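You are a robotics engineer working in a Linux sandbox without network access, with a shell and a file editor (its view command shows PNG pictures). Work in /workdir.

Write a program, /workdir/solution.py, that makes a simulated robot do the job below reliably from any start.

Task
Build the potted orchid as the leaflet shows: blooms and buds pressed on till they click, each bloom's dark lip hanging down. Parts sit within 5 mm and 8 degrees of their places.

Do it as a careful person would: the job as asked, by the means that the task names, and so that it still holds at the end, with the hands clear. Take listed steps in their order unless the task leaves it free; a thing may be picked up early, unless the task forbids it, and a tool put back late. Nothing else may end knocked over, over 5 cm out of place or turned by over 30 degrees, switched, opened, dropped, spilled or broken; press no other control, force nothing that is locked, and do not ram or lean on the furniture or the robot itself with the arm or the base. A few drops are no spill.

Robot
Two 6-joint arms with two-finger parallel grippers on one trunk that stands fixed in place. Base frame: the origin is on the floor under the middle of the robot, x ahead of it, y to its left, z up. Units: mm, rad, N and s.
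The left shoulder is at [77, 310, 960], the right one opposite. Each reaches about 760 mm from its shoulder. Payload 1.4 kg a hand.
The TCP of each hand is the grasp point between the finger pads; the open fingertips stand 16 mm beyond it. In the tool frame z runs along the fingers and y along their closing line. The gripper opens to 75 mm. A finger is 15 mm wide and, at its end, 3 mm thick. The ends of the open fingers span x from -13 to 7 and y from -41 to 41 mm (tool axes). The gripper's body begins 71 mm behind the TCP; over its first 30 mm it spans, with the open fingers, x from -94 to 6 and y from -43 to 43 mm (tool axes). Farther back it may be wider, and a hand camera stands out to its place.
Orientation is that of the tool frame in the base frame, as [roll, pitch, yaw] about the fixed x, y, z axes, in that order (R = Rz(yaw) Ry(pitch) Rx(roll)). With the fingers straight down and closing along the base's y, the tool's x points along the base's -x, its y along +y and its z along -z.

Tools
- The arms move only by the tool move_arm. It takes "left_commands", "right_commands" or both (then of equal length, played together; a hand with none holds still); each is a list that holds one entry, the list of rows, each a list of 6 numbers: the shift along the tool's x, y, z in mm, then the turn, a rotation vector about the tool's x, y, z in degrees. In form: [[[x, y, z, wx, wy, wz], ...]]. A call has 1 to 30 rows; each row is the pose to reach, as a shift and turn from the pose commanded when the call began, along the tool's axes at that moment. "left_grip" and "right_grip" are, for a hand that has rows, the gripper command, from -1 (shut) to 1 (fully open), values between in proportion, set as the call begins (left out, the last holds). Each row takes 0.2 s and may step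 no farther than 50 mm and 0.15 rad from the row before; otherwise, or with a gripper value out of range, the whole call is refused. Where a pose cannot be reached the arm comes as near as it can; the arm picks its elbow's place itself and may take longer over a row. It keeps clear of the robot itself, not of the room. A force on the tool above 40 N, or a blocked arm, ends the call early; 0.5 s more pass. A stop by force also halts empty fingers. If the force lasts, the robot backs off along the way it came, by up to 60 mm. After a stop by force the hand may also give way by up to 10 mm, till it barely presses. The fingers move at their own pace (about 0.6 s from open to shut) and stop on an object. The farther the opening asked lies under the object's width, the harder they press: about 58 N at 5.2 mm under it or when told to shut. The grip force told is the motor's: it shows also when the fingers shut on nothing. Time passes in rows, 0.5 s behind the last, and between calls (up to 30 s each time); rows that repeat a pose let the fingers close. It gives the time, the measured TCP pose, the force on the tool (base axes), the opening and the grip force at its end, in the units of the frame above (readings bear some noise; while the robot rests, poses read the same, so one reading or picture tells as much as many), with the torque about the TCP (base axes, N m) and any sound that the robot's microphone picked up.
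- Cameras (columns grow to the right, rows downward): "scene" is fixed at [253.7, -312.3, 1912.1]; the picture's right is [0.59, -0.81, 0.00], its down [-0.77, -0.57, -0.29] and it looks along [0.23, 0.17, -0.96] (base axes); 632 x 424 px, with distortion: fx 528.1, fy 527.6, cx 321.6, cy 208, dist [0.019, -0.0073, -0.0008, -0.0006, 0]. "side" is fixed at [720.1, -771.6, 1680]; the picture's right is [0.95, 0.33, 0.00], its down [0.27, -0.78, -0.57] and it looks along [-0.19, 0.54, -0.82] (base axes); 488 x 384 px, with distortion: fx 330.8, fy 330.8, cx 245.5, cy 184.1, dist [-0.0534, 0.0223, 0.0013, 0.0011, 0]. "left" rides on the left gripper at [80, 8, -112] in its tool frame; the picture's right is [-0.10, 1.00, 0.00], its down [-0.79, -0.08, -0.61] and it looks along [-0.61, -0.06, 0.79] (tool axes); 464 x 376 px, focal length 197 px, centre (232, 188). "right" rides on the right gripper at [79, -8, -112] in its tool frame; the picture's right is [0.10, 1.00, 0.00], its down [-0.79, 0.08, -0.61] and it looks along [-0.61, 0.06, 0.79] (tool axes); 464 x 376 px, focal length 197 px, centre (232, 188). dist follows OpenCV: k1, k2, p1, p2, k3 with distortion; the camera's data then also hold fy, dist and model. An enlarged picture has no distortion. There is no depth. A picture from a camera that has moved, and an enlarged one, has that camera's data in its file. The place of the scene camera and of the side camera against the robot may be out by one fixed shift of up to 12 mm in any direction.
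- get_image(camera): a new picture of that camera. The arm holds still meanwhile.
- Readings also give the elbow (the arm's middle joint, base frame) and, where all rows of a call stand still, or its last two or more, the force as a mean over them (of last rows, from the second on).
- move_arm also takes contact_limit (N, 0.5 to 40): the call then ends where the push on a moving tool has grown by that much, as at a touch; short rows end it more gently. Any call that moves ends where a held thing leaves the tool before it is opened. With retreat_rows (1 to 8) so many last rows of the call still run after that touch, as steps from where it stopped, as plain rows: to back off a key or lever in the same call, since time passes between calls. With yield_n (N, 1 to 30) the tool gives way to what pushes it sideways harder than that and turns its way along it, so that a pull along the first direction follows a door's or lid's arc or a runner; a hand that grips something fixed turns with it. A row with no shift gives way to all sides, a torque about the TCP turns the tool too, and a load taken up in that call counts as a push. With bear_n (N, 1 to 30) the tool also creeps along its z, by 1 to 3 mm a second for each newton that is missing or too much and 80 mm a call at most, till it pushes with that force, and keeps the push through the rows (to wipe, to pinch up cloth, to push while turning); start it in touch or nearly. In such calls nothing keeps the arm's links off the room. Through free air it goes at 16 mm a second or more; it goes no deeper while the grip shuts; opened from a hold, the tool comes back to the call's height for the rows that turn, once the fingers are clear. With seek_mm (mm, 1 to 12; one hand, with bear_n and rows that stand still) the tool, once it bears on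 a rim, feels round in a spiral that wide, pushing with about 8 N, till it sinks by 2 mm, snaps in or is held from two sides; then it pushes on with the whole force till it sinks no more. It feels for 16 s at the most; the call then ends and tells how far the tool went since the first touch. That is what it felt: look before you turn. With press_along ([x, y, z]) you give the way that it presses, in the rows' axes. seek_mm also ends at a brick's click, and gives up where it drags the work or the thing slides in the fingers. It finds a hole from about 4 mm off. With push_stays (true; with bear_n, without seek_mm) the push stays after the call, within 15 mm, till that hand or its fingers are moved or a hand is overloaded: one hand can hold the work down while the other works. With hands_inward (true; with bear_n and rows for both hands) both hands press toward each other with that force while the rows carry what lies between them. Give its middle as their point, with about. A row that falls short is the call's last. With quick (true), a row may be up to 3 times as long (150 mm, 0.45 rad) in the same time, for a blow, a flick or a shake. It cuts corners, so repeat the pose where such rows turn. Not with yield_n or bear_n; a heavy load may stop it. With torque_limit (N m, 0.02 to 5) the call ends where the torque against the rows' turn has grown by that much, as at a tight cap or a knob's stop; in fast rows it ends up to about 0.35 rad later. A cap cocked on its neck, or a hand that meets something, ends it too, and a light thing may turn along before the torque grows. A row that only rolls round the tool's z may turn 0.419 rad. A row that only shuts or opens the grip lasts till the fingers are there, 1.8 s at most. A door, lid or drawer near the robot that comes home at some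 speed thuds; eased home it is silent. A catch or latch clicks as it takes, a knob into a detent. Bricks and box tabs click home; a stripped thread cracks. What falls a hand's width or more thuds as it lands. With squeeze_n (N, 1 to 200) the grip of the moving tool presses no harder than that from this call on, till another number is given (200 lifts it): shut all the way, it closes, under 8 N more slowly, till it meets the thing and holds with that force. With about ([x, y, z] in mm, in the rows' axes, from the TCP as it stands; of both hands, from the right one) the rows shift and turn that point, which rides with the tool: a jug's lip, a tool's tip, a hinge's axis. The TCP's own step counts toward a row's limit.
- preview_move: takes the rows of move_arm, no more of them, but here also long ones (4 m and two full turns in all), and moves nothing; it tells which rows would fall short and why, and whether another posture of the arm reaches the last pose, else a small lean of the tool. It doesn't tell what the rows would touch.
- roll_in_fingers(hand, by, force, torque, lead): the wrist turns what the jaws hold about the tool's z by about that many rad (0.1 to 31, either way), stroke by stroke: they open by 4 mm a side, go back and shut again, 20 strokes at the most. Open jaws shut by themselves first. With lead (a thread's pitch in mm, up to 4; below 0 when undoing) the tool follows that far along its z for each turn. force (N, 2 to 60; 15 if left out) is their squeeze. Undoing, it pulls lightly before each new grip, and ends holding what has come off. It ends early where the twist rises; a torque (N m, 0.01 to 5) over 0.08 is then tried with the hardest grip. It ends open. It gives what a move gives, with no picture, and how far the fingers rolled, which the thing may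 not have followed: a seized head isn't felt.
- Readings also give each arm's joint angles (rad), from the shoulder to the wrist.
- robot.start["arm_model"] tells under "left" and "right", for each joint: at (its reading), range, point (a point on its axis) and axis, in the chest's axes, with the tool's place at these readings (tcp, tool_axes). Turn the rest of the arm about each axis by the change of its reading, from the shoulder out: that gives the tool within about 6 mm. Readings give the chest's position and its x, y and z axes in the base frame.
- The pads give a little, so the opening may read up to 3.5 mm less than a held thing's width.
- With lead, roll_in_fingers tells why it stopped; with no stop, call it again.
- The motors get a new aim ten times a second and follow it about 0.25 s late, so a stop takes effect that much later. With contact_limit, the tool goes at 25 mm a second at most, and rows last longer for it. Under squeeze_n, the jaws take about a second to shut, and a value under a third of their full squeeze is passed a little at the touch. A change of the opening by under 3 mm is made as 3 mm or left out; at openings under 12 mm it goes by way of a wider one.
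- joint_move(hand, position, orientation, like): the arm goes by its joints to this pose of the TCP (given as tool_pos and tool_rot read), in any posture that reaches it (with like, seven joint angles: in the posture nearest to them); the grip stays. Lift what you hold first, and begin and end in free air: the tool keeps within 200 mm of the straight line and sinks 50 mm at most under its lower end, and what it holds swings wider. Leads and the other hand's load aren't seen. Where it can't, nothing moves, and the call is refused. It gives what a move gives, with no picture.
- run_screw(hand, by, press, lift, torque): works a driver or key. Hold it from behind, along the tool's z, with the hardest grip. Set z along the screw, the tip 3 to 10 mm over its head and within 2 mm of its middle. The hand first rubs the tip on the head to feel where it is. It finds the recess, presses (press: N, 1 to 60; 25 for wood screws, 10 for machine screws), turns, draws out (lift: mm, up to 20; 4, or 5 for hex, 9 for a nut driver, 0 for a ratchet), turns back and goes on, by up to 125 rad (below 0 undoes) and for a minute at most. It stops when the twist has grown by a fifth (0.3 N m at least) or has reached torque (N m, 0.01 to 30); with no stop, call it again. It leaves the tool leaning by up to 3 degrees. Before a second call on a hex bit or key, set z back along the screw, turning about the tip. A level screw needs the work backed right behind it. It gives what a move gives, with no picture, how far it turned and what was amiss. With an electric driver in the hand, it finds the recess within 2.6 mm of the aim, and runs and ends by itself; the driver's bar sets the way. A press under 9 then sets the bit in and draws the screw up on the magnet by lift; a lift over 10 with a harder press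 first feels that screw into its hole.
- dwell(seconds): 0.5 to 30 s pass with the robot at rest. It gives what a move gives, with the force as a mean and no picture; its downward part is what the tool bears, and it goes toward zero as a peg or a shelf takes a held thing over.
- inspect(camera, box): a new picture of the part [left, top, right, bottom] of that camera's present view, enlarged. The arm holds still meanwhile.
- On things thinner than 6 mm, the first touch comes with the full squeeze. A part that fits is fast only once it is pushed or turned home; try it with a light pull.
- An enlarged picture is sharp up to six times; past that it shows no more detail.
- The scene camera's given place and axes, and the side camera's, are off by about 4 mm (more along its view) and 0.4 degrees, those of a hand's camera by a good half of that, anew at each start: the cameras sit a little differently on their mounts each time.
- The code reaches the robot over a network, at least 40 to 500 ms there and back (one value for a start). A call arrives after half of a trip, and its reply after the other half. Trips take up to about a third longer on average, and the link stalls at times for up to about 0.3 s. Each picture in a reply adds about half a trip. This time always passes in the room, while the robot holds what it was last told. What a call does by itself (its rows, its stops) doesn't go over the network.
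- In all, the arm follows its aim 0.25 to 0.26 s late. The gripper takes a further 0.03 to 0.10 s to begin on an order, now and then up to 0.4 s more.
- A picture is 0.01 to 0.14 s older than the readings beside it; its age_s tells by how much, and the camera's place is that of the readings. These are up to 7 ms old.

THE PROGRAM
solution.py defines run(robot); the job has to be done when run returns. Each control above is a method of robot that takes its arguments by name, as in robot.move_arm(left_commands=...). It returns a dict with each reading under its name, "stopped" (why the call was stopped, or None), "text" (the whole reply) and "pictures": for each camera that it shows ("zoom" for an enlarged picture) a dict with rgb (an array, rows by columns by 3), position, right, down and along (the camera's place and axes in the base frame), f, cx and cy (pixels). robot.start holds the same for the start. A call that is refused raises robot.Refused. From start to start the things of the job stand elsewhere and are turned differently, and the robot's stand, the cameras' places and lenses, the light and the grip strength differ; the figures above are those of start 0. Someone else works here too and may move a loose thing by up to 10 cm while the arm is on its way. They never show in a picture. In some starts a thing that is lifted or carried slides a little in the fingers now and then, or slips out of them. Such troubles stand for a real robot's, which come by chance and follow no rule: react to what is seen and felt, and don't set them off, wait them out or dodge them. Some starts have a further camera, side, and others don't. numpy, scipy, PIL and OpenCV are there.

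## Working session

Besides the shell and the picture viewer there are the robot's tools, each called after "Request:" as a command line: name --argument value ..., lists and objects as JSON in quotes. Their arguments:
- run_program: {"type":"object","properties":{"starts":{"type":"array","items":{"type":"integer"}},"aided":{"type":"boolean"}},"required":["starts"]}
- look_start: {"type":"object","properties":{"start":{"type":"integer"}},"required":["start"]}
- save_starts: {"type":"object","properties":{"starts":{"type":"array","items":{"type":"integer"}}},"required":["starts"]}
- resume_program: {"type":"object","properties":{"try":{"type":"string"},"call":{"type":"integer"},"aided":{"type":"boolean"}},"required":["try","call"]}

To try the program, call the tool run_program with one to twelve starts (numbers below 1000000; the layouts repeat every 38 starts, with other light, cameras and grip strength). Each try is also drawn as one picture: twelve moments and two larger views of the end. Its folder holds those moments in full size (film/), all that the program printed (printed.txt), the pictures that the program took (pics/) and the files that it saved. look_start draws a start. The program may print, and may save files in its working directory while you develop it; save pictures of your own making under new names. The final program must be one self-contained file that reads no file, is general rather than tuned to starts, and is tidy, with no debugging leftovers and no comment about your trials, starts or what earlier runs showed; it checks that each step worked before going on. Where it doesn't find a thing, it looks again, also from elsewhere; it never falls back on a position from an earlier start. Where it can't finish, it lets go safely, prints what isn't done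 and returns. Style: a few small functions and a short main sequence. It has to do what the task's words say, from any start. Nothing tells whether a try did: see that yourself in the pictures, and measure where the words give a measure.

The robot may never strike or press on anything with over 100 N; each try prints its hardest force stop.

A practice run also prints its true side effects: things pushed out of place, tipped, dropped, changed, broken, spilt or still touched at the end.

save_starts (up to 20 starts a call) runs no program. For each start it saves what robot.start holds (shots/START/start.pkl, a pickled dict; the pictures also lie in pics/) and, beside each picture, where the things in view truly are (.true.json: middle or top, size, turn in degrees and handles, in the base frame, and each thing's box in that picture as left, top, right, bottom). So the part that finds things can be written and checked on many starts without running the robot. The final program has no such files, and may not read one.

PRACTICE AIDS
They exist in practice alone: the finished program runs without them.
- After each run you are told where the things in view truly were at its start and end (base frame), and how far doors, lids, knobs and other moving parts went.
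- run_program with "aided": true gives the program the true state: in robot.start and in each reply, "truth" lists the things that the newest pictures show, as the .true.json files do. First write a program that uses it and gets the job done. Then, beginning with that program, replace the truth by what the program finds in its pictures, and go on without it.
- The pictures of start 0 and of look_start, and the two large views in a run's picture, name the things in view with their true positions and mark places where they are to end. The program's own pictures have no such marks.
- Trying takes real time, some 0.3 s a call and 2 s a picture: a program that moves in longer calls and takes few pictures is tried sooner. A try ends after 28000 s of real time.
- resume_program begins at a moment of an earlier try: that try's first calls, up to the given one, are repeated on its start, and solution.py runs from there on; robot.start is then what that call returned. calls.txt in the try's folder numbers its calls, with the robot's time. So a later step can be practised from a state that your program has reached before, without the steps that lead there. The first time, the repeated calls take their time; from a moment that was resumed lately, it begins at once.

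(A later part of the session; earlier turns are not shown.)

View /tmp/a.jpg

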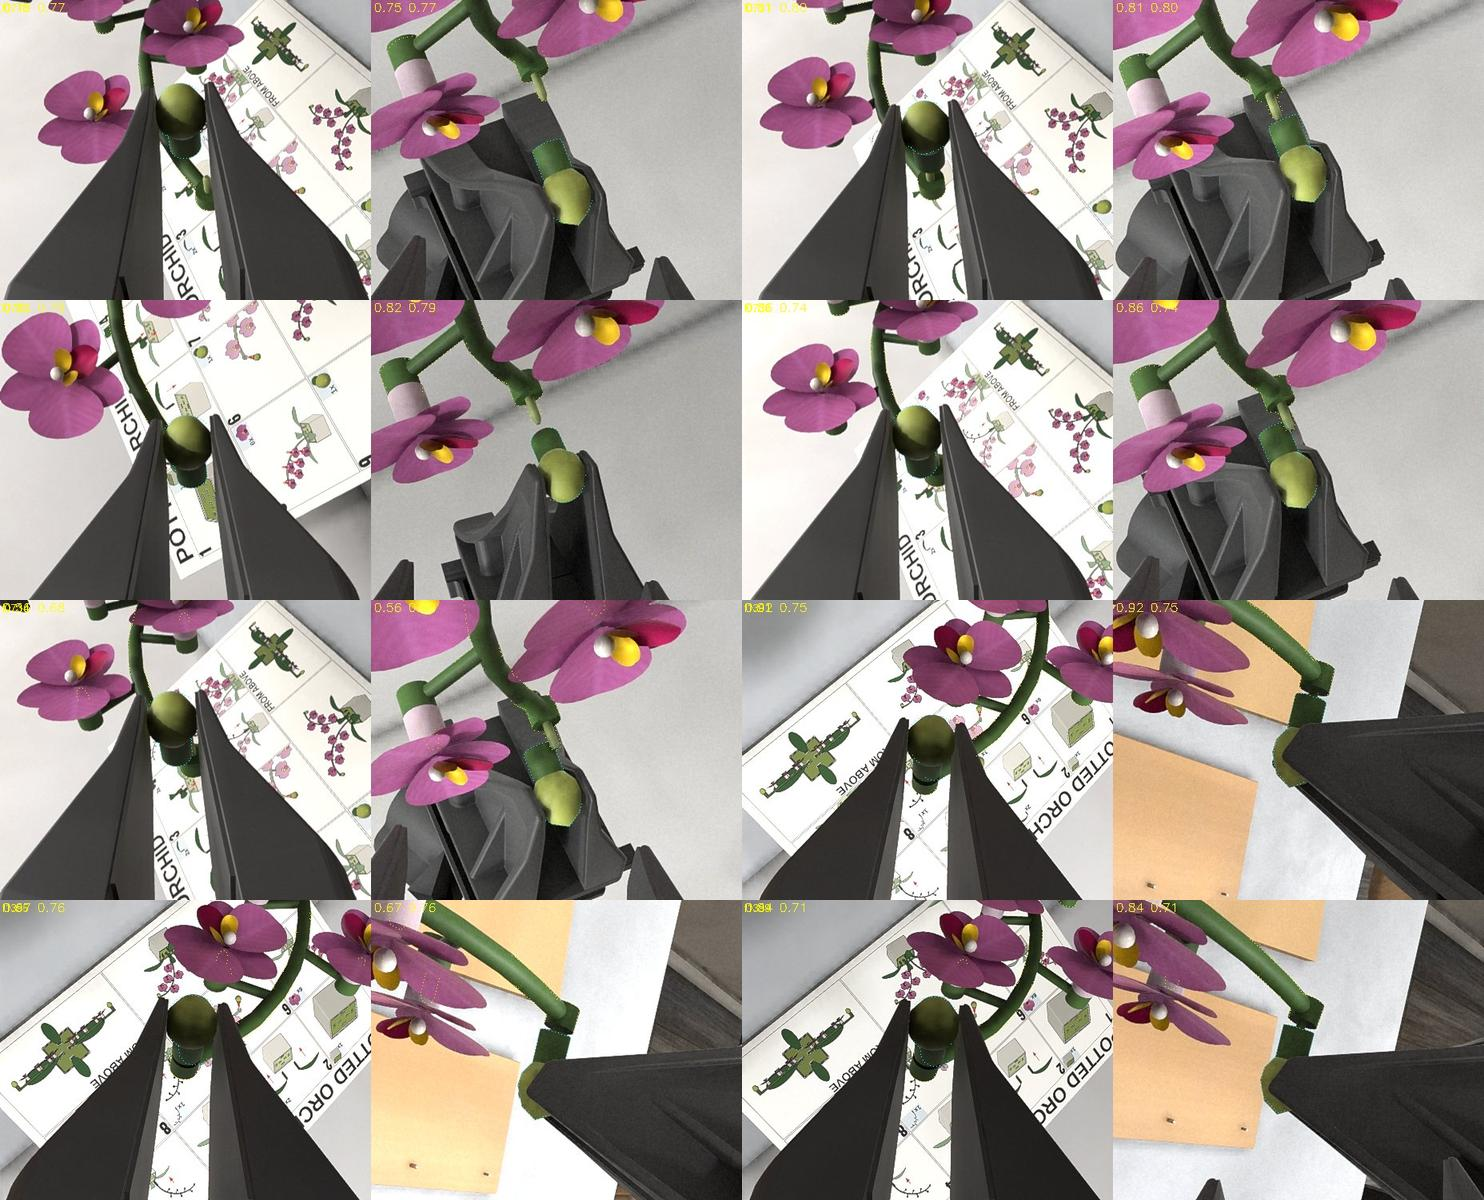

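```bash
cd /workdir && cat dev/src/j_hand.py
```

```text
# ---------------------------------------------------------------- taking things and laying them down

EMPTY = 2.0  # mm of opening under which the fingers hold nothing
GRIP_FORCES = {"bloom": 20, "bud": 25, "long leaf": 35, "short leaf": 35, "tall spike": 45, "short spike": 45}


def come_in(arm, P):
    """Bring the fingers from their back-off to the tool pose P."""
    arm.approach(P @ shift(z=-20), -12 * P[:3, 2], 1.3, 10 * Z, 3)
    arm.enter(P, P[:3, 2])


def grasp(cell, arm, thing, k):
    """Shut the fingers on a thing with one of its grasps."""
    grasps = grasps_of(thing.kind)
    P = thing.T @ grasps.T[k]
    arm.grip(grasps.opening[k])
    cell.go(arm, arm.joints(P @ shift(z=-BACK_OFF)))
    come_in(arm, P)
    arm.tried.append((thing.kind, k))
    if gap(arm.T, P)[0] < 6:
        arm.grip(0, GRIP_FORCES[thing.kind])
    if arm.width < EMPTY or not -7 < arm.width - grasps.width[k] < 5:
        arm.grip(grasps.opening[k])
        arm.back_off(BACK_OFF)
        raise Trouble(f"the fingers missed a {thing.kind}")
    arm.take(thing)
    thing.local = shift(y=-apply(thing.local, apply(grasps.T[k], 9 * Z))[1]) @ thing.local


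def check_hold(cell, arm):
    """See how the thing lies in the hand, or that it is gone."""
    thing, local = arm.held, arm.held.local
    if arm.width < EMPTY:
        arm.let_go(20)
        cell.forget(thing)
        raise Trouble(f"a {thing.kind} isn't in the hand")
    views = close_views(cell, [arm], thing, apply(arm.T, 12 * Z), min(thing.model.radius + 18, 70))
    for pivot in 0, -70, 70, -140, 140:
        thing.local = pivoted(Y, pivot) @ local
        if locate(cell, [thing], views, 0.62 if pivot else SEEN):
            return
    thing.local = local


def comes_along(cell, arm, rack, foot):
    """Whether the rack has come up with a leaf that was lifted from a place in it."""
    views = [cell.photo(arm, foot, 110)]
    found = max((refine(cell.estimates([rack], views, [T]))[0] for T in (rack.T, shift(*LIFT) @ rack.T)), key=lambda e: e.share)
    return found.share > GLIMPSED and apply(found.T @ inv(rack.T), foot)[2] > foot[2] + 12


def lift(cell, arm):
    """Lift what a hand has grasped. A leaf that is wedged in the rack is lowered again and rocked free."""
    start, foot, t = arm.aim, arm.held.T[:3, 3], np.linspace(0, 1, 60)
    racks = [rack for rack in cell.all("rack") if "leaf" in arm.held.kind and ground([rack], foot[None])[0] > foot[2] + 8]
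    for degrees in 0, 3, 4.5, 6:
        if degrees:
            rocked = [shift(*foot + (12 + 16 * s) * Z) @ turn(X, degrees * np.sin(6 * np.pi * s)) @ turn(Y, degrees * np.sin(10 * np.pi * s)) for s in t]
            arm.follow(arm.joints(np.array(rocked) @ shift(*-foot - 12 * Z) @ start))
        arm.straight(shift(*LIFT) @ start, 5.0)
        if not any(comes_along(cell, arm, rack, foot) for rack in racks):
            return
        arm.straight(start)
    release(cell, arm)
    raise Trouble("a leaf is wedged in the rack")


def pick_up(cell, thing, goal, relayed=False):
    """Lift a thing with a grasp that suits a goal. Return the arm, or None if a close look shows that there is no such grasp."""
    kind, (cost, arm, k) = thing.kind, best_grasp(cell, thing, goal, relayed=relayed)
    if cost < np.inf:
        thing = examine(cell, arm, thing, thing.T @ grasps_of(kind).T[k])
        if not thing:
            raise Trouble(f"a {kind} isn't where it was")
        cost, arm, k = best_grasp(cell, thing, goal, [arm], relayed)
    if cost == np.inf:
        return None
    grasp(cell, arm, thing, k)
    lift(cell, arm)
    check_hold(cell, arm)
    return arm


def hand_over(cell, giver, goal):
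    """Pass the held thing to the other hand, which takes it so that it can go to a goal. Return that arm."""
    thing, taker, grasps = giver.held, cell.other(giver), grasps_of(giver.held.kind)
    T, k = find_meeting(cell, giver, goal)
    cell.go(giver, giver.joints(T))
    check_hold(cell, giver)
    cell.go(taker, taker.joints(thing.T @ grasps.T[k] @ shift(z=-BACK_OFF)))
    if not look(cell, [taker, giver], [thing], apply(thing.T @ grasps.T[k], 9 * Z), min(thing.model.radius + 18, 70)):
        raise Trouble(f"the {taker.side} camera doesn't see the {thing.kind} in the other hand")
    grasp(cell, taker, thing, k)
    giver.let_go(giver.width + 15, taker)
    giver.back_off(BACK_OFF)
    check_hold(cell, taker)
    return taker


def release(cell, arm, base=None):
    """Stop pressing, open as far as there is room, and draw back."""
    arm.relax()
    openings = np.maximum(arm.width + np.array([20, 16, 11]), 14)
    room = cell.space().clearance(carry(np.tile(arm.T, (3, 1, 1)), hand_balls(openings)), 2, False)
    arm.let_go(openings[room.argmax()], base)
    arm.back_off(BACK_OFF)


def lay_down(cell, arm, T):
    """Lay the held thing down at a pose, or as near above it as the hand can go."""
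    cell.go(arm, arm.joints(shift(*LIFT) @ T @ inv(arm.held.local)))
    check_hold(cell, arm)
    P = T @ inv(arm.held.local)
    balls = carry(P[None], hand_balls(arm.width + 12))[0]
    sunk = (ground(cell.things, balls[:, :3]) + balls[:, 3] - balls[:, 2]).max()
    arm.enter(shift(z=max(sunk, 0) + 2.5) @ P, -Z)
    release(cell, arm)


def rake(cell, thing):
    """Draw a thing that no hand reaches nearer with the tang of a long leaf, and see where it has got to."""
    hooks = hook_poses(cell, thing)
    arm = fetch(cell, "long leaf", Station(hooks, 50 * hooks[0, :3, 0], cell.space()))
    start, end = longest_stroke(cell, arm, hooks)
    cell.go(arm, arm.joints(shift(*LIFT) @ start @ inv(arm.held.local)))
    check_hold(cell, arm)
    for T in shift(*LIFT) @ start, start, end, shift(*LIFT) @ end @ shift(-5):
        arm.straight(T @ inv(arm.held.local), 3.0)
    thing.T = end @ inv(start) @ thing.T
    lay_down(cell, arm, find_spare_place(cell, arm))
    search(cell)


def move_aside(cell, thing, stopover):
    """Lay a thing down at a stopover. If none was found, look closely, and rake in what can't be grasped. Tell whether to go on."""
    if stopover is None:
        planned = best_grasp(cell, thing, None)[0] < np.inf
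        thing = examine(cell, cell.nearer(thing.middle), thing)
        if not thing or best_grasp(cell, thing, None)[0] < np.inf:
            return not (thing and planned)
        if thing.kind not in FLOWERS or not cell.loose("long leaf"):
            return False
        rake(cell, thing)
    elif arm := pick_up(cell, thing, stopover):
        lay_down(cell, arm, stopover.poses[0])
    return True


def fetch(cell, kind, goal):
    """Take a loose thing of a kind so that it can go to a goal, and return the arm."""
    for detours in range(5):
        thing, way = choose_way(cell, cell.loose(kind) or sweep(cell, kind), goal, DETOUR * (1 + 2 * detours))
        if way not in (DIRECT, RELAYED):
            if not move_aside(cell, thing, way):
                raise Trouble(f"no hand gets hold of a {kind}")
        elif arm := pick_up(cell, thing, goal, way is RELAYED):
            return hand_over(cell, arm, goal) if way is RELAYED else arm
    raise Trouble(f"no grasp takes a {kind} to its place")


# ---------------------------------------------------------------- moving the pot

FLAT = 40  # degrees of tilt from which a hand's camera is too low to see the soil between the fingers
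POT_GRIPS = [(turn(Z, yaw) @ shift(max(tilt - 30, 0) / 5, 0, SOIL - np.interp(tilt, (35, 70), (5, 1))) @ turn(Y, 180 - tilt) @ shift(-1, 0, -15),
              53.5 if yaw % 180 else 65.5, tilt)  # fingertips in two opposite slots, their opening and their tilt
             for yaw in range(0, 360, 90) for tilt in (-5, 5, 15, 25, 35, 45, 52, 58, 64, 70)]


def clear_away(cell, track=np.zeros((0, 3))):
    """Move aside what lies in the pot's track or would be out of reach beside it; without a track, beside the plant."""
    plant, last, stuck = finished_plant(cell.place if len(track) else cell.pot.T), {seat.kind: i for i, seat in enumerate(SEATS)}, []

    def hinders(thing):
        later = cell.space(without=[thing, cell.pot], more=plant[:1 if len(track) else last[thing.kind] + 1])
        return in_track(thing, track) or easiest(cell.arms, thing.kind, lying_station(cell, thing, later)) == np.inf

    for _ in range(14):
        thing = next(filter(hinders, sorted((t for t in cell.things if t.loose and t not in stuck), key=lambda t: t.middle[0])), None)
        if thing is None:
            break
        future = plant[:last[thing.kind] + 1]
        if not move_aside(cell, thing, find_stopover(cell, thing, seat_station(cell, SEATS[last[thing.kind]], future), track, future)[1]):
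            stuck.append(thing)
    if any(t.loose and in_track(t, track) for t in cell.things):
        raise Trouble("something stays in the pot's way")


def choose_pot_grip(cell, path):
    """The arm, grip and opening that take the pot farthest along a path, and that part of the path. A flat hand takes it a short way only."""
    space, options = cell.space(without=[cell.pot]), []
    for arm in cell.arms:
        for grip, opening, tilt in POT_GRIPS:
            poses = np.r_[[shift(z=30) @ cell.pot.T, cell.pot.T], path[:14] if tilt > FLAT else path] @ grip
            margin = np.where(space.room(arm, poses, opening) > 8, arm.kin.inverse(poses)[1], 0)
            n = np.r_[margin > 0.06, False].argmin()
            options.append((n + margin[:n].min(initial=1) - max(tilt - FLAT, 0) / 50, arm, grip, opening, path[:max(n - 2, 0)]))
    _, arm, grip, opening, stretch = max(options, key=lambda option: option[0])
    if not len(stretch):
        raise Trouble("no hand can move the pot")
    return arm, grip, opening, stretch


def sight_soil(cell, arm, anew=False):
    """Locate the pot, from where the camera is or from a place nearby that is above the soil."""
    soil = apply(cell.pot.T, SOIL * Z)
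    if anew:
        qs, sights = cell.viewpoints(arm, soil, (15, 0, 120), cell.space())
        cell.go(arm, qs[(travel(qs, arm.q) + 3000 * np.maximum(sights[:, 2] + 0.6, 0)).argmin()])
    if not look(cell, [arm], [cell.pot], soil, 70):
        raise Trouble("the pot isn't where it was")


def drag_pot(cell, path):
    """Hook the fingertips into two slots, and slide the pot along a path as far as that grip allows."""
    pot = cell.pot
    arm, grip, opening, path = choose_pot_grip(cell, path)
    flat = angle(grip[:3, 2], -Z) > FLAT
    cell.park(cell.other(arm))
    arm.grip(opening)
    cell.go(arm, arm.joints(shift(z=28) @ pot.T @ grip))
    if flat:
        sight_soil(cell, arm, True)
        cell.go(arm, arm.joints(shift(z=28) @ pot.T @ grip))
    for height in 14, 9:
        if not flat:
            sight_soil(cell, arm)
        arm.approach(shift(z=height) @ pot.T @ grip, 10 * Z, 0.8, 15 * Z, 3)
    try:
        arm.enter(shift(z=-4 * flat) @ pot.T @ grip, -Z)
        arm.grip(0, 40)
        if abs(arm.width - opening + 3.5) > 2.5:
            raise Trouble("the fingertips missed the pot's slots")
        held = inv(arm.T) @ pot.T
        arm.follow(arm.joints(shift(z=pot.T[2, 3] - TABLE + 2 - 6 * flat) @ path @ inv(held)))
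        pot.T = upright(arm.T @ held, 7)
        for _ in range(0 if flat else 5):
            sight_soil(cell, arm)
            held, behind = inv(arm.T) @ pot.T, twist(inv(pot.T) @ path[-1]) * [1, 1, 0, 0, 0, 1]
            if np.hypot(*behind[:2]) < 3 and abs(behind[5]) < 0.025:
                break
            arm.straight(pot.T @ untwist(0.9 * behind) @ inv(pot.T) @ arm.aim, 3.0)
            pot.T = upright(arm.T @ held, 7)
    finally:
        arm.straight(arm.T)
        arm.grip(opening)
        arm.straight(shift(z=35) @ arm.aim, 5.0)
    sight_soil(cell, arm, flat)


def place_pot(cell):
    """Bring the pot to where both hands can work on the whole plant."""
    if cell.place is None:
        cell.place = choose_pot_place(cell)
    track = pot_track(cell.pot.T, cell.place)
    shoved = [rack for rack in cell.all("rack") if (ground([rack], track) > TABLE).any()]
    ahead = [points[ground(shoved, points) == TABLE] for points in (rack.skin - SHOVE * X for rack in shoved)]
    clear_away(cell, np.concatenate([track, *ahead]))
    for _ in range(7):
        if np.less(gap(upright(cell.pot.T), cell.place), (7, 3)).all():
            break
        drag_pot(cell, pot_path(upright(cell.pot.T), cell.place))
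    else:
        raise Trouble("the pot doesn't get to its place")
    if shoved:
        search(cell)


# ---------------------------------------------------------------- putting parts in

def mouth(seat, base):
    """The frame at which a part first meets its seat; z is the way out."""
    return base.T @ shift(*seat.T[:3, 3] + seat.depth * Z)


def watch_seat(cell, arm, seat, elsewhere=False):
    M = mouth(seat, cell.one(seat.base))
    heights, slant = ([4, 22], 0.6) if seat.base == "pot" else ([-6, 7], 0.15)
    return watch(cell, arm, apply(M, box([-4, 4], [-4, 4], heights)), M[:3, 2], slant, elsewhere)


def bring_pot_along(pot, spike, before):
    """Put a change of a spike's pose in the pot down to the pot, as far as the play in its slot doesn't explain it."""
    T, root, yaw = spike.T, SPIKE_DEPTH * Y, np.degrees(np.arctan2(-spike.local[1, 2], -spike.local[0, 2]))
    turned = pot.T @ turn(Z, yaw - np.clip(yaw, -4.5, 4.5))
    pot.T = shift(*apply(T, root) - apply(turned @ before, root)) @ turned
    spike.T = T


def sight_seat(cell, arms, seat, thing):
    """Locate a part and what takes it; tell whether both are seen."""
    base = cell.one(seat.base)
    if base is cell.pot:
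        return look(cell, arms, [base, thing], (mouth(seat, base)[:3, 3] + thing.T[:3, 3]) / 2 + 12 * Z, 75)
    before = base.local
    seen = look(cell, arms, [base, thing], (mouth(seat, base)[:3, 3] + thing.middle) / 2, 48)
    bring_pot_along(cell.pot, base, before)
    return seen


def sight_held(cell, arms, seat):
    """Locate the held part and what takes it; the other camera moves if it has to."""
    for second_try in False, True:
        if (not second_try or watch_seat(cell, arms[-1], seat, True)) and sight_seat(cell, arms, seat, arms[0].held):
            return
    raise Trouble(f"the {seat.kind} isn't seen at its seat")


def choose_variant(cell, arm, seat, goal):
    """The way round in which the held part goes into its seat most easily, or None if it lies badly in the hand."""
    base, space, to_tool = cell.one(seat.base), cell.space(), inv(arm.held.local)
    poses = [base.T @ shift(z=height) @ seat.variants @ to_tool for height in (seat.slack, seat.depth + HOVER)]
    room = np.minimum(*[space.room(arm, T, arm.width + 11, enough=8) for T in poses])
    cost = np.minimum(strain(arm, poses[0]), 2) + np.minimum(goal.crowding(arm, goal.poses @ to_tool, np.full(len(room), arm.width + 10)), 4)
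    merit = np.where(room > -3, room - 2 * cost - travel(arm.kin.inverse(poses[1])[0], arm.q) / 400, -np.inf)
    return seat.variants[merit.argmax()] if room.max() > -3 else None


def nearest_variant(seat, thing, base):
    return min(seat.variants, key=lambda variant: gap(base.T @ variant, thing.T)[1])


def trial_pose(base, variant, misses):
    """A part's seated pose; after misses, one that is a little aside, each time another way."""
    return base.T @ shift(*turn(Z, 137 * misses)[:3, 0] * min(0.4 * misses, 1.6)) @ variant


def off_the_table(cell, arm, P, inside_by):
    """A tool pose, turned about the pads if the hand's camera would come down on the table: the deeper the held part is in, the farther."""
    poses = P @ np.array([pivoted(Y, degrees) for degrees in np.arange(0, 3 + 2.5 * max(inside_by, 0), 2)])
    room = Space(cell.table, [t for t in cell.things if t.kind in FIXTURES]).clearance(carry(poses, BODY_BALLS), 4)
    if room.max() < -3:
        raise Trouble(f"the {arm.held.kind} has turned too far in the hand")
    return poses[room.argmax()]


def work_in(cell, arms, seat, variant, tip_will_do=False):
    """Work the held part into its seat by short pushes, looking after each. Where it catches, aim off against its drift."""
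    arm, thing, base, firm = arms[0], arms[0].held, cell.one(seat.base), seat.base == "pot"
    last, stuck, pushes, misses, hindered, hover, drift, drawn_from = np.inf, 0, 0, 0, 0, 5 if firm else 2, np.zeros(3), None
    for _ in range(36):
        across, along, degrees = seat.offset(thing, base)
        stuck, last, inside_by = stuck + 1 if along > last - 0.7 else 0, along, seat.depth - along
        caught, true = across < 4 + firm and inside_by > 3.5 + 2 * firm, degrees < 4.5 + stuck
        if caught and (along < seat.slack and (true or seat.kind == "bud") or stuck > 2 and inside_by > 15 * firm):
            return
        if tip_will_do and pushes > 1 and across < 1 and inside_by > 1.6 and true:
            return
        if drawn_from is not None and inside_by > 2:
            return arm.straight(drawn_from, 2.5)
        way, goal, to_tool, drawn_from = base.T[:3, 2], trial_pose(base, variant, misses), inv(thing.local), None
        aside = np.cross(way, np.cross(thing.T[:3, 3] - goal[:3, 3], way))
        astray = np.linalg.norm(aside)
        if caught:
            goal, sunk = between(thing.T, goal, 5 / max(degrees, 5)), variant[2, :3] * inside_by / 2
            goal = shift(*apply(thing.T, sunk) - apply(goal, sunk) - way * min(along + 1 + 2 * firm, 14)) @ goal
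            arm.wiggle(off_the_table(cell, arm, goal @ to_tool, inside_by), -way, 1.2, min(3.0 * stuck + 2, 12) * firm)
        elif pushes < (5 if firm and inside_by > 1.5 else 3) and inside_by > -4 - hover and astray < (3 if pushes else 1.5 + 0.5 * firm) and degrees < 4 + pushes:
            step = 4.5 + (0 if firm else 1.5 * pushes) - min(inside_by, 0)
            force = min(4.0 * pushes, 12) if firm and inside_by > -0.7 else 0
            goal = shift(*way * max(along - step, -1 - 2 * stuck) - drift * (inside_by < 1.5)) @ goal
            arm.wiggle(off_the_table(cell, arm, goal @ to_tool, inside_by), -way, 1.2 + 0.3 * pushes, force)
            pushes += 1
        else:
            if pushes and inside_by < 1.5 and astray > 2:
                drift = drift + aside * (0.7 if seat.kind in STEMS else 0.25)
            misses, pushes, last = misses + (pushes > 0), 0, np.inf
            if inside_by > -1:
                arm.relax()
                drawn_from = arm.aim
                arm.straight(shift(*way * (inside_by + 12) + (0 if firm else aside / max(astray / 2, 1))) @ arm.aim, 2.5)
            else:
                goal = shift(*way * (seat.depth + hover)) @ trial_pose(base, variant, misses)
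                hindered += arm.approach(goal @ to_tool, 10 * way, 0.7 + 0.6 * firm, thing.local[:3, 3], 3) > 3 + firm
        if hindered > 3 or misses > 6:
            break
        sight_held(cell, arms, seat)
    raise Trouble(f"the {seat.kind} doesn't go in")


def ease_off(cell, arms, seat, rest):
    """Let a spike that was pushed back come forward to its rest pose, with the held part still deep on its peg."""
    arm, spike = arms[0], cell.one(seat.base)
    for _ in range(5):
        bent = (inv(spike.T @ seat.T) @ rest @ seat.T)[2, 3]
        if bent < 2 or seat.offset(arm.held, spike)[1] > 3.1:
            break
        arm.straight(shift(*spike.T[:3, 2] * np.clip(bent / 2, 1.5, 3)) @ arm.aim, 0.6)
        sight_held(cell, arms, seat)
    if (along := seat.offset(arm.held, spike)[1]) > 3.5:
        arm.straight(shift(*spike.T[:3, 2] * (2.5 - along)) @ arm.aim, 0.6)


def press_home(cell, arms, seat, variant):
    """Set the held part on its peg and pinch it on with the other hand. Failing that, leave it so that the spike doesn't fling it off."""
    thing, rest = arms[0].held, cell.one(seat.base).T
    work_in(cell, arms, seat, variant, True)
    for effort in range(4):
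        with contextlib.suppress(Trouble):
            pinch(cell, seat, thing, effort)
        if thing.clicked:
            return
        if not effort:
            work_in(cell, arms, seat, variant)
            ease_off(cell, arms, seat, rest)
    arms[0].slacken()


def bring(cell, seat):
    """Fetch a part and hold it before its seat. Return the arm."""
    goal = seat_station(cell, seat, cell.plant)
    arm = fetch(cell, seat.kind, goal)
    if choose_variant(cell, arm, seat, goal) is None:
        arm = hand_over(cell, arm, goal)
    variant = choose_variant(cell, arm, seat, goal)
    if variant is None:
        raise Trouble(f"the {seat.kind} lies badly in the hand")
    cell.go(arm, arm.joints(cell.one(seat.base).T @ shift(z=seat.depth + HOVER) @ variant @ inv(arm.held.local)))
    return arm


def put_in(cell, arm, seat):
    """Work the part that a hand holds at its seat in while the other camera watches, press it home and let go. Return the arms that see it."""
    thing, base, helper = arm.held, cell.one(seat.base), cell.other(arm)
    arms, variant = [arm, helper], nearest_variant(seat, thing, base)
    try:
        if not watch_seat(cell, helper, seat):
            raise Trouble(f"the {helper.side} camera can't watch the {seat.kind} go in")
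        sight_held(cell, arms, seat)
        (work_in if base is cell.pot else press_home)(cell, arms, seat, variant)
    except Trouble:
        arm.straight(shift(*base.T[:3, 2] * max(seat.depth + HOVER - seat.offset(thing, base)[1], 0)) @ arm.aim)
        raise
    release(cell, arm, base)
    thing.local[:2, 3] = seat.T[:2, 3]
    if thing.clicked:
        thing.local = variant.copy()
    cell.seated[seat] = thing
    return arms if base is cell.pot else [arm]


def askew(seat, along, degrees):
    return degrees > 7.5 or along > 3.5 and seat.base == "pot"


def check_seat(cell, arms, seat):
    """How far a part is out of its seat (along, degrees), seen from where some cameras are or else from elsewhere; None if it isn't there.

    One that has clicked but looks askew is looked at from a second place.
    """
    thing, doubted = cell.seated[seat], False
    nearest = min(cell.arms, key=lambda arm: np.linalg.norm(arm.eye[:3, 3] - thing.middle))
    for arm, elsewhere in (None, False), (nearest, False), (cell.other(nearest), False), (nearest, True):
        if (watch_seat(cell, arm, seat, elsewhere or doubted) if arm else arms) and sight_seat(cell, [arm] if arm else arms, seat, thing):
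            across, along, degrees = seat.offset(thing, thing.parent)
            if across < 5 and along < seat.depth:
                if doubted or not (thing.clicked and askew(seat, along, degrees)):
                    return along, degrees
                doubted = True
        thing.local = nearest_variant(seat, thing, thing.parent)
    return None


def regrip(cell, seat):
    """Take hold of a part that sits askew or short, and work it in again."""
    thing = cell.seated[seat]
    cost, arm, k = best_grasp(cell, thing, None)
    if cost == np.inf:
        raise Trouble(f"no hand gets at the {seat.kind} in its seat")
    grasp(cell, arm, thing, k)
    del cell.seated[seat]
    return put_in(cell, arm, seat)


def aim_pinch(cell, arm, seat, thing, P):
    """A tool pose at a peg, set right by a look. While the other hand holds the part, its own view of things is kept."""
    spike, holder, known = cell.one(seat.base), thing.parent, [(part, part.local) for part in cell.things]
    on_spike = inv(spike.T) @ P
    thing.attach(spike)
    sight_seat(cell, [arm], seat, thing)
    P, thing.parent = spike.T @ on_spike, holder
    for part, local in known if holder is not spike else ():
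        part.local = local
    return P


def pinch(cell, seat, thing, effort=0):
    """Squeeze a bloom or bud onto its peg, harder and harder till it clicks; the other hand may still hold it. Return the arm."""
    spike, opening, free = cell.one(seat.base), pinch_opening(seat.kind), [arm for arm in cell.arms if not arm.held]
    space = cell.space() if thing.parent is spike else cell.space(balls=thing.parent.balls(thing.parent.q)[0], berth=0)
    halfway = spike.T @ seat.T @ shift(z=np.clip(seat.offset(thing, spike)[1] / 2 - 2, 0, 2))
    poses, cost = clear_pinches(cell.table, seat.kind, halfway, [t for t in cell.plant if t is not thing], np.inf)
    cost, arm, k = cheapest(free, lambda arm: rank_pinches(arm, seat.kind, poses, cost + effort * cell.rng.random(len(cost)), space))
    if cost == np.inf:
        raise Trouble(f"no hand gets to pinch the {seat.kind}")
    arm.setbacks.append(arm.joints(poses[k]))
    arm.grip(opening)
    cell.go(arm, arm.joints(poses[k] @ shift(z=-BACK_OFF)))
    start, arm.heard = arm.aim, ""
    try:
        come_in(arm, aim_pinch(cell, arm, seat, thing, poses[k]))
        for force in 34, 45, 58:
            if not thing.clicked:
                arm.grip(0, force)
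                thing.clicked = "snap" in arm.heard
    finally:
        arm.grip(opening)
        arm.straight(start, 7.0)
    return [arm]
```

```bash
cd /workdir && cat dev/src/i_look.py dev/src/k_main.py
```

```text
# ---------------------------------------------------------------- looking closely

SURE, SEEN, GLIMPSED = 0.7, 0.42, 0.34  # shares of a thing's outline that a picture has to bear out; least before the dark soil
AGREED = 0.25  # the share under which one of two views shows that a thing was moved between them
STAND_OFF = 70.0
PIVOTS = (Y, -15), (Y, 15), (Y, -32), (Y, 32), (X, -20), (X, 20)  # ways in which a thing may have turned between the pads


def coarse(view, factor):
    small = copy.copy(view)
    size = (view.shape[1] // factor, view.shape[0] // factor)
    whole = np.s_[:size[1] * factor, :size[0] * factor]
    small.rgb = cv2.resize(view.rgb[whole], size, interpolation=cv2.INTER_AREA)
    small.depth = cv2.resize(view.depth[whole], size, interpolation=cv2.INTER_NEAREST)
    small.f, small.centre, small.shape = view.f / factor, (view.centre + 0.5) / factor - 0.5, size[::-1]
    small.maps, small.blur = {}, 0.5
    return small


def refine(estimates):
    """Fit from coarse to fine."""
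    sharp = [e.views for e in estimates]
    for e in estimates:
        e.views = [coarse(view, int(np.clip(round(view.scale(apply(e.T, e.model.middle)) / 1.6), 1, 6))) for view in e.views]
    fit(estimates, (10, 7, 4))
    moved = [view.camera for view in estimates[0].views]
    for e, views in zip(estimates, sharp):
        e.views = views
    return fit(estimates, (8, 5, 4, 3), moved)


def sighted_pose(cell, views, thing):
    """A thing's pose shifted to where some views show it together with all that sits on it."""
    axes = np.concatenate([view.camera[:3, :2].T for view in views])
    shifts = np.concatenate([sighted_shift(view, cell.shapes(thing)) for view in views])
    return shift(*np.linalg.solve(axes.T @ axes + 0.05 * np.eye(3), axes.T @ shifts)) @ thing.T


def other_guesses(cell, views, thing):
    """Poses worth trying for a thing that isn't quite where it was expected."""
    view = cell.masked(views[0], thing)
    T = slide(view, thing.model, thing.T, 25)
    rolled = [T @ turn(Z, roll) for roll in range(30, 360, 30) if thing.kind == "bloom"]
    if isinstance(thing.parent, Arm):
        pivots = PIVOTS[:4] if "leaf" in thing.kind and len(views) > 1 else PIVOTS
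        return [T] + rolled + [slide(view, thing.model, thing.parent.T @ pivoted(*pivot) @ thing.local, 18) for pivot in pivots]
    if thing.kind in STEMS and thing.parent:
        outward = np.sign(STEMS[thing.kind][-1, 0])
        swung = [thing.T @ turn(Y, outward * yaw) @ turn(X, -tilt) for yaw, tilt in ((3.5, 0), (-3.5, 0), (1, 2), (-1, -2), (4, 3))]
        return [T, sighted_pose(cell, views, thing)] + swung
    if not thing.loose:
        return [T, sighted_pose(cell, views, thing)] + rolled
    slid = apply(T, thing.model.middle)
    resting = guesses(view, [thing.kind], thing.middle, 30)[:4] if thing.kind not in STEMS else []
    return ([shift(*view.at_height(view.project(slid), thing.middle[2]) - slid) @ T]
            + [along_sight(view, kind, U, cell.things) for _, kind, U in resting])


def locate(cell, things, views, least=SEEN):
    """Set the poses of things, bases first, from some views; tell whether they show them. The pot may be hidden by what sits in it."""
    found = refine(cell.estimates(things, views))
    if min(e.share for e in found) < SURE:
        starts = []
        for thing, first in zip(things, found):
            poses = other_guesses(cell, views, thing) if first.share < SURE else []
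            others = [refine(cell.estimates([thing], views, [T]))[0] for T in poses]
            starts.append(max([first] + others, key=lambda e: e.share + 0.08 * (e is first)))
        if starts != found:
            found = refine(cell.estimates(things, views, [e.T for e in starts]))
    seen = [e for thing, e in zip(things, found) if e.share > (GLIMPSED if things[0].kind == "pot" and isinstance(thing.parent, Arm) else least)]
    for thing, e in zip(things, found):
        if any(e in (part, part.base) for part in seen):
            thing.T = e.T
    return all(e in seen or thing.kind == "pot" and len(things) > 1 for thing, e in zip(things, found))


def close_views(cell, arms, thing, point, radius):
    """Views that show things as the first arm has to reach them. A second camera tells how they lie to each other.

    As the arms don't quite agree, it takes its bearings from the first hand if that holds something, else from a thing.
    """
    first = arms[0]
    marks = [(gripper_model(first.width), first.T), *cell.shapes(first.held)] if first.held else cell.shapes(thing)
    views = [cell.photo(arm, point, radius, () if arm is first else marks) for arm in arms]
    for view, doubt in zip(views, (0.2, 2)):
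        view.doubt = view.doubt * doubt
    return views


def look(cell, arms, things, point, radius):
    return locate(cell, things, close_views(cell, arms, things[0], point, radius))


def patches(cell, view, kind):
    """A view without the known things that look like a kind, and points on the lines of sight to what is left of its colour."""
    view, colour = view.copy(), MODELS[kind].colours[0]
    for thing in cell.things:
        if thing.kind in ("bloom", "leaflet") or thing.kind in RESTS and kind != "bloom":
            view.hide(thing.model, thing.T, 4 * view.scale(thing.middle))
    return view, [point for area, point, _ in blobs(view, colour, cell.table)[:4] if area > SEARCH[colour][0] / 2]


def find_stray(cell, kind, views):
    """Add a thing that two views show where none is known, however it lies. Return it, if there is one."""
    (first, ones), (second, others) = (patches(cell, view, kind) for view in views)
    eyes, radius = [view.camera[:3, 3] for view in views], MODELS[kind].radius
    for one, other in itertools.product(ones, others):
        rays = unit([one - eyes[0], eyes[1] - other])
        lengths, miss = np.linalg.lstsq(rays.T, eyes[1] - eyes[0], rcond=None)[:2]
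        thing = Thing(kind, shift(*eyes[0] + lengths[0] * rays[0] - MODELS[kind].middle))
        if miss.sum() < (radius / 2 + 3) ** 2 and -radius / 2 < thing.middle[2] - TABLE < 250:
            poses = [T for view in (first, second) for _, _, T in guesses(view, [kind], thing.middle, radius / 2 + 5, ANY_WAY)[:6]]
            found = max((refine(cell.estimates([thing], views, [T]))[0] for T in poses), key=lambda e: e.share)
            thing.T, alike = found.T, [t for t in cell.things if t.model.colours == thing.model.colours]
            if found.share > 0.48 and found.worst > AGREED and all(np.linalg.norm(t.middle - thing.middle) > radius / 2 for t in alike):
                cell.things.append(thing)
                return thing
    return None


def locate_fixtures(cell, thing, views):
    """Set the poses of the boards, pads or rack that a thing lies beside, if some views of the thing show them."""
    for fixture in [t for t in cell.things if ground([t], thing.skin, 30).max() > ground([t], thing.middle[None], -10)[0]]:
        prior = leeway(fixture.T, (4, 4, 2), (0.1, 0.1, 1), apply(inv(fixture.T), thing.middle))
        found, = refine([Estimate(fixture.model, fixture.T, prior, [cell.masked(view, fixture) for view in views])])
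        if found.share > 0.5:
            fixture.T = settle(fixture.kind, found.T, cell.things)


def examine(cell, arm, thing, P=None):
    """Locate a loose thing from aside and then from short of the tool pose P, or from above. Return it as it is found, if it is there."""
    space, focus = cell.space(), apply(P, 9 * Z) if thing.kind in STEMS and P is not None else thing.middle
    for ahead in 110, 180, 260:
        qs, sights = cell.viewpoints(arm, focus, (15, 0, ahead), space)
        if len(qs) > 3:
            break
    if not len(qs):
        raise Trouble(f"the {arm.side} camera can't get near a {thing.kind}")
    k = (sights[:, 2] if P is None else travel(qs, arm.joints(P)) + 1000 * (sights[:, 2] > -0.6)).argmin()
    end, sight = qs[k], sights[k]
    for last in () if P is None else [P @ shift(-8, 0, -STAND_OFF)]:
        if space.room(arm, last[None], arm.width)[0] > 10 and past_robot((last @ arm.mount)[:3, 3], focus):
            end, sight = arm.joints(last), unit(focus - (last @ arm.mount)[:3, 3])
    cost = 0.3 * travel(qs, arm.q) + travel(qs, end) + 3000 * np.maximum(sights @ sight - 0.83, 0) + 2000 * np.maximum(sights[:, 2] + 0.6, 0)
    views = []
    for q in qs[cost.argmin()], end:
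        cell.go(arm, q)
        views.insert(0, cell.photo(arm, focus, min(thing.model.radius + 18, 85)))
    if not locate(cell, [thing], views):
        cell.forget(thing)
        cell.missed.append(thing)
        return find_stray(cell, thing.kind, views)
    found, = refine(cell.estimates([thing], views))
    if found.worst < AGREED:
        cell.forget(thing)
        return None
    thing.T = found.T
    if thing.kind in FLOWERS:
        locate_fixtures(cell, thing, views)
    return thing


def visible(eyes, points, balls):
    """The share of the points that each eye sees past the balls."""
    rays = eyes[:, None] - points
    offsets = balls[:, :3] - points[:, None]
    along = np.einsum("epk,pbk->epb", unit(rays), offsets)
    blocked = (along > 6) & (along < np.linalg.norm(rays, axis=2)[..., None]) & (np.sum(offsets ** 2, 2) - along ** 2 < (balls[:, 3] + 1) ** 2)
    return 1 - blocked.any(2).mean(1)


def watch(cell, arm, points, axis, slant, elsewhere=False):
    """Bring a camera to where it sees some points past the other hand, at about that cosine to an axis. Tell if it got there."""
    worker, focus = cell.other(arm), points.mean(0)
    near = [t for t in cell.plant if np.linalg.norm(t.middle - focus) < t.model.radius + 80]
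    balls = np.concatenate([worker.balls(worker.q)[0]] + [thing_balls(t.model, t.T, 2.5) for t in near])
    greens = np.concatenate([thing_balls(t.model, t.T, 3) for t in cell.plant if t.kind != "bloom"])
    moves = [0 * Z, -35 * axis, -30 * axis - BACK_OFF * worker.T[:3, 2]] if worker.held else [0 * Z]
    space, options = cell.space(balls=np.concatenate([worker.balls(worker.q, load=worker.load)[0] + [*move, 0] for move in moves]), berth=18), []
    for ahead in (90, 170, 280):
        qs, sights = cell.viewpoints(arm, focus, (15, 0, ahead), space, 20)
        steep, alike, same = (np.abs(sights @ unit(v)) for v in (axis, focus - worker.eye[:3, 3], focus - arm.eye[:3, 3]))
        askew = 1 - (unit(sights - np.outer(sights @ axis, axis)) @ worker.T[:3, 1]) ** 2
        moved = 2 * same ** 8 if elsewhere else travel(qs, arm.q) / 1500
        options += zip(ahead / 250 + 3 * (steep - slant) ** 2 + alike ** 4 + askew ** 2 * bool(worker.held) + moved, qs)
    options = sorted(options, key=lambda option: option[0])[:240]
    if not options:
        return False
    cost, qs = (np.array(v) for v in zip(*options))
    eyes = (arm.kin.chain(qs)[0] @ arm.mount)[:, :3, 3]
    for weight, places, obstacles in (4, eyes, balls), (1.5, 3 * focus - 2 * eyes, greens):
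        cost -= weight * np.concatenate([visible(part, points, obstacles) for part in np.array_split(places, len(eyes) // 20 + 1)])
    for q in qs[np.argsort(cost)[:12:5]]:
        with contextlib.suppress(Trouble):
            cell.go(arm, q, yields=False)
            return True
    return False


def search(cell):
    """Fold the arms back and find anew what lies on the table. What isn't seen is taken to lie where it was."""
    unseen = None
    for which in range(len(PARKS)):
        for arm in cell.arms:
            cell.park(arm, which)
        if unseen is None:
            unseen = [t for t in cell.things if t.loose or t.kind in ("pot", "rack") and not cell.seated]
            cell.things = [t for t in cell.things if t not in unseen]
        cell.survey()
        if all(len(cell.all(kind)) == n for kind, n in COUNTS.items() if not unseen or kind not in FIXTURES):
            break
    for thing in unseen:
        alike = cell.all(thing.kind)
        if len(alike) < COUNTS[thing.kind] and all(np.linalg.norm(t.middle - thing.middle) > 30 for t in alike):
            cell.things.append(thing)


def look_down(cell, spot, shunned=Z):
    """A wide view of a spot on the table, from above but not along a shunned line of sight; None if no camera gets there."""
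    arm = cell.nearer(spot)
    qs, sights = cell.viewpoints(arm, spot, (70, 0, 230), cell.space(), 30)
    if not len(qs):
        return None
    cost = sights[:, 2] + 5 * np.maximum(sights @ shunned - 0.87, 0) + travel(qs, arm.q) / 5000 + cell.rng.random(len(qs)) / 5
    cell.go(arm, qs[cost.argmin()])
    return cell.photo(arm, spot, 130)


def sweep(cell, kind):
    """Look over the table with the hands' cameras, from the pot outward, until loose things of a kind turn up."""
    if cell.fruitless.count(kind) > 2:
        raise Trouble(f"no {kind} has turned up")
    spots = box(cell.table[0, 0] + np.array([80, 250, 420]), np.linspace(cell.table[0, 1] + 90, cell.table[1, 1] - 90, 7), [TABLE])
    for view in filter(None, (look_down(cell, spot) for spot in spots[np.argsort(np.linalg.norm(spots - cell.pot.middle, axis=1))])):
        find_things(view.copy(), cell.things, cell.table)
        for point in patches(cell, view, kind)[1][:2]:
            if not cell.loose(kind) and (second := look_down(cell, point, unit(point - view.camera[:3, 3]))):
                find_stray(cell, kind, [second, view])
        if cell.loose(kind):
            return cell.loose(kind)
    cell.fruitless.append(kind)
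    raise Trouble(f"no {kind} is left on the table")


# ---------------------------------------------------------------- the job

def prepare(cell):
    for arm in cell.arms:
        arm.follow(paced([arm.q, PARKS[0]]))
    search(cell)


def build_step(cell, seat):
    """Put a part into its seat, and see to it till it is home and straight."""
    arms = [] if seat in cell.seated else put_in(cell, bring(cell, seat), seat)
    for effort in range(5):
        thing, offset = cell.seated[seat], check_seat(cell, arms, seat)
        if offset is None and not thing.clicked:
            cell.forget(thing)
            raise Trouble(f"the {seat.kind} isn't in its seat")
        if offset and askew(seat, *offset):
            arms = regrip(cell, seat)
        elif seat.base != "pot" and not thing.clicked and (effort < 2 or offset[0] > 1.2):
            arms = pinch(cell, seat, thing, effort)
        else:
            cell.done.add(seat)
            return
    raise Trouble(f"the {seat.kind} doesn't sit right")


def build(cell):
    """Do the steps that are still open, in the leaflet's order. Of the long leaves, the one toward the table's middle comes first."""
    for seat in (SEATS[1::-1] if cell.pot.T[1, 3] > 0 else SEATS[:2]) + SEATS[2:]:
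        if seat not in cell.done and any(part.kind == seat.base for part in cell.plant):
            attempt(cell, build_step, seat)


def review(cell):
    """Look at every part once more; one that has shifted since it was put in counts as not done."""
    for seat in [seat for seat in SEATS if seat in cell.done]:
        offset = check_seat(cell, [], seat)
        if offset and askew(seat, *offset):
            cell.done.remove(seat)


def free_hands(cell):
    """Fold back the empty arms, and lay down what the others hold."""
    for arm in sorted(cell.arms, key=lambda arm: arm.held is not None):
        with contextlib.suppress(Trouble):
            if arm.held:
                check_hold(cell, arm)
                lay_down(cell, arm, find_spare_place(cell, arm))
            cell.park(arm)
    if any(arm.held for arm in cell.arms):
        raise Trouble("a hand finds no way to lay down what it holds")


def withdraw(cell):
    free_hands(cell)
    for arm in cell.arms:
        cell.park(arm)


def attempt(cell, step, *details, tries=8):
    """Do a step; if it goes wrong, see where things are now and start it afresh, another way. Tell whether it was done."""
    for arm in cell.arms:
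        arm.setbacks, arm.tried = [], []
    for i in range(tries):
        try:
            if i or any(arm.held for arm in cell.arms):
                free_hands(cell)
                search(cell)
            step(cell, *details)
            return True
        except (Trouble, ValueError, cell.robot.Refused) as trouble:
            print(f"{step.__name__}: {trouble}")
            for arm in cell.arms:
                arm.setbacks.append(arm.q)
    return False


def run(robot):
    cell = Cell(robot)
    if attempt(cell, prepare) and attempt(cell, calibrate):
        attempt(cell, place_pot, tries=12)
        attempt(cell, clear_away, tries=3)
        build(cell)
        attempt(cell, review, tries=2)
        build(cell)
    attempt(cell, withdraw)
    undone = [f"{seat.kind} on the {seat.base}" for seat in SEATS if seat not in cell.done]
    print("Not done: " + ", ".join(undone) if undone else "The orchid is built.")
```

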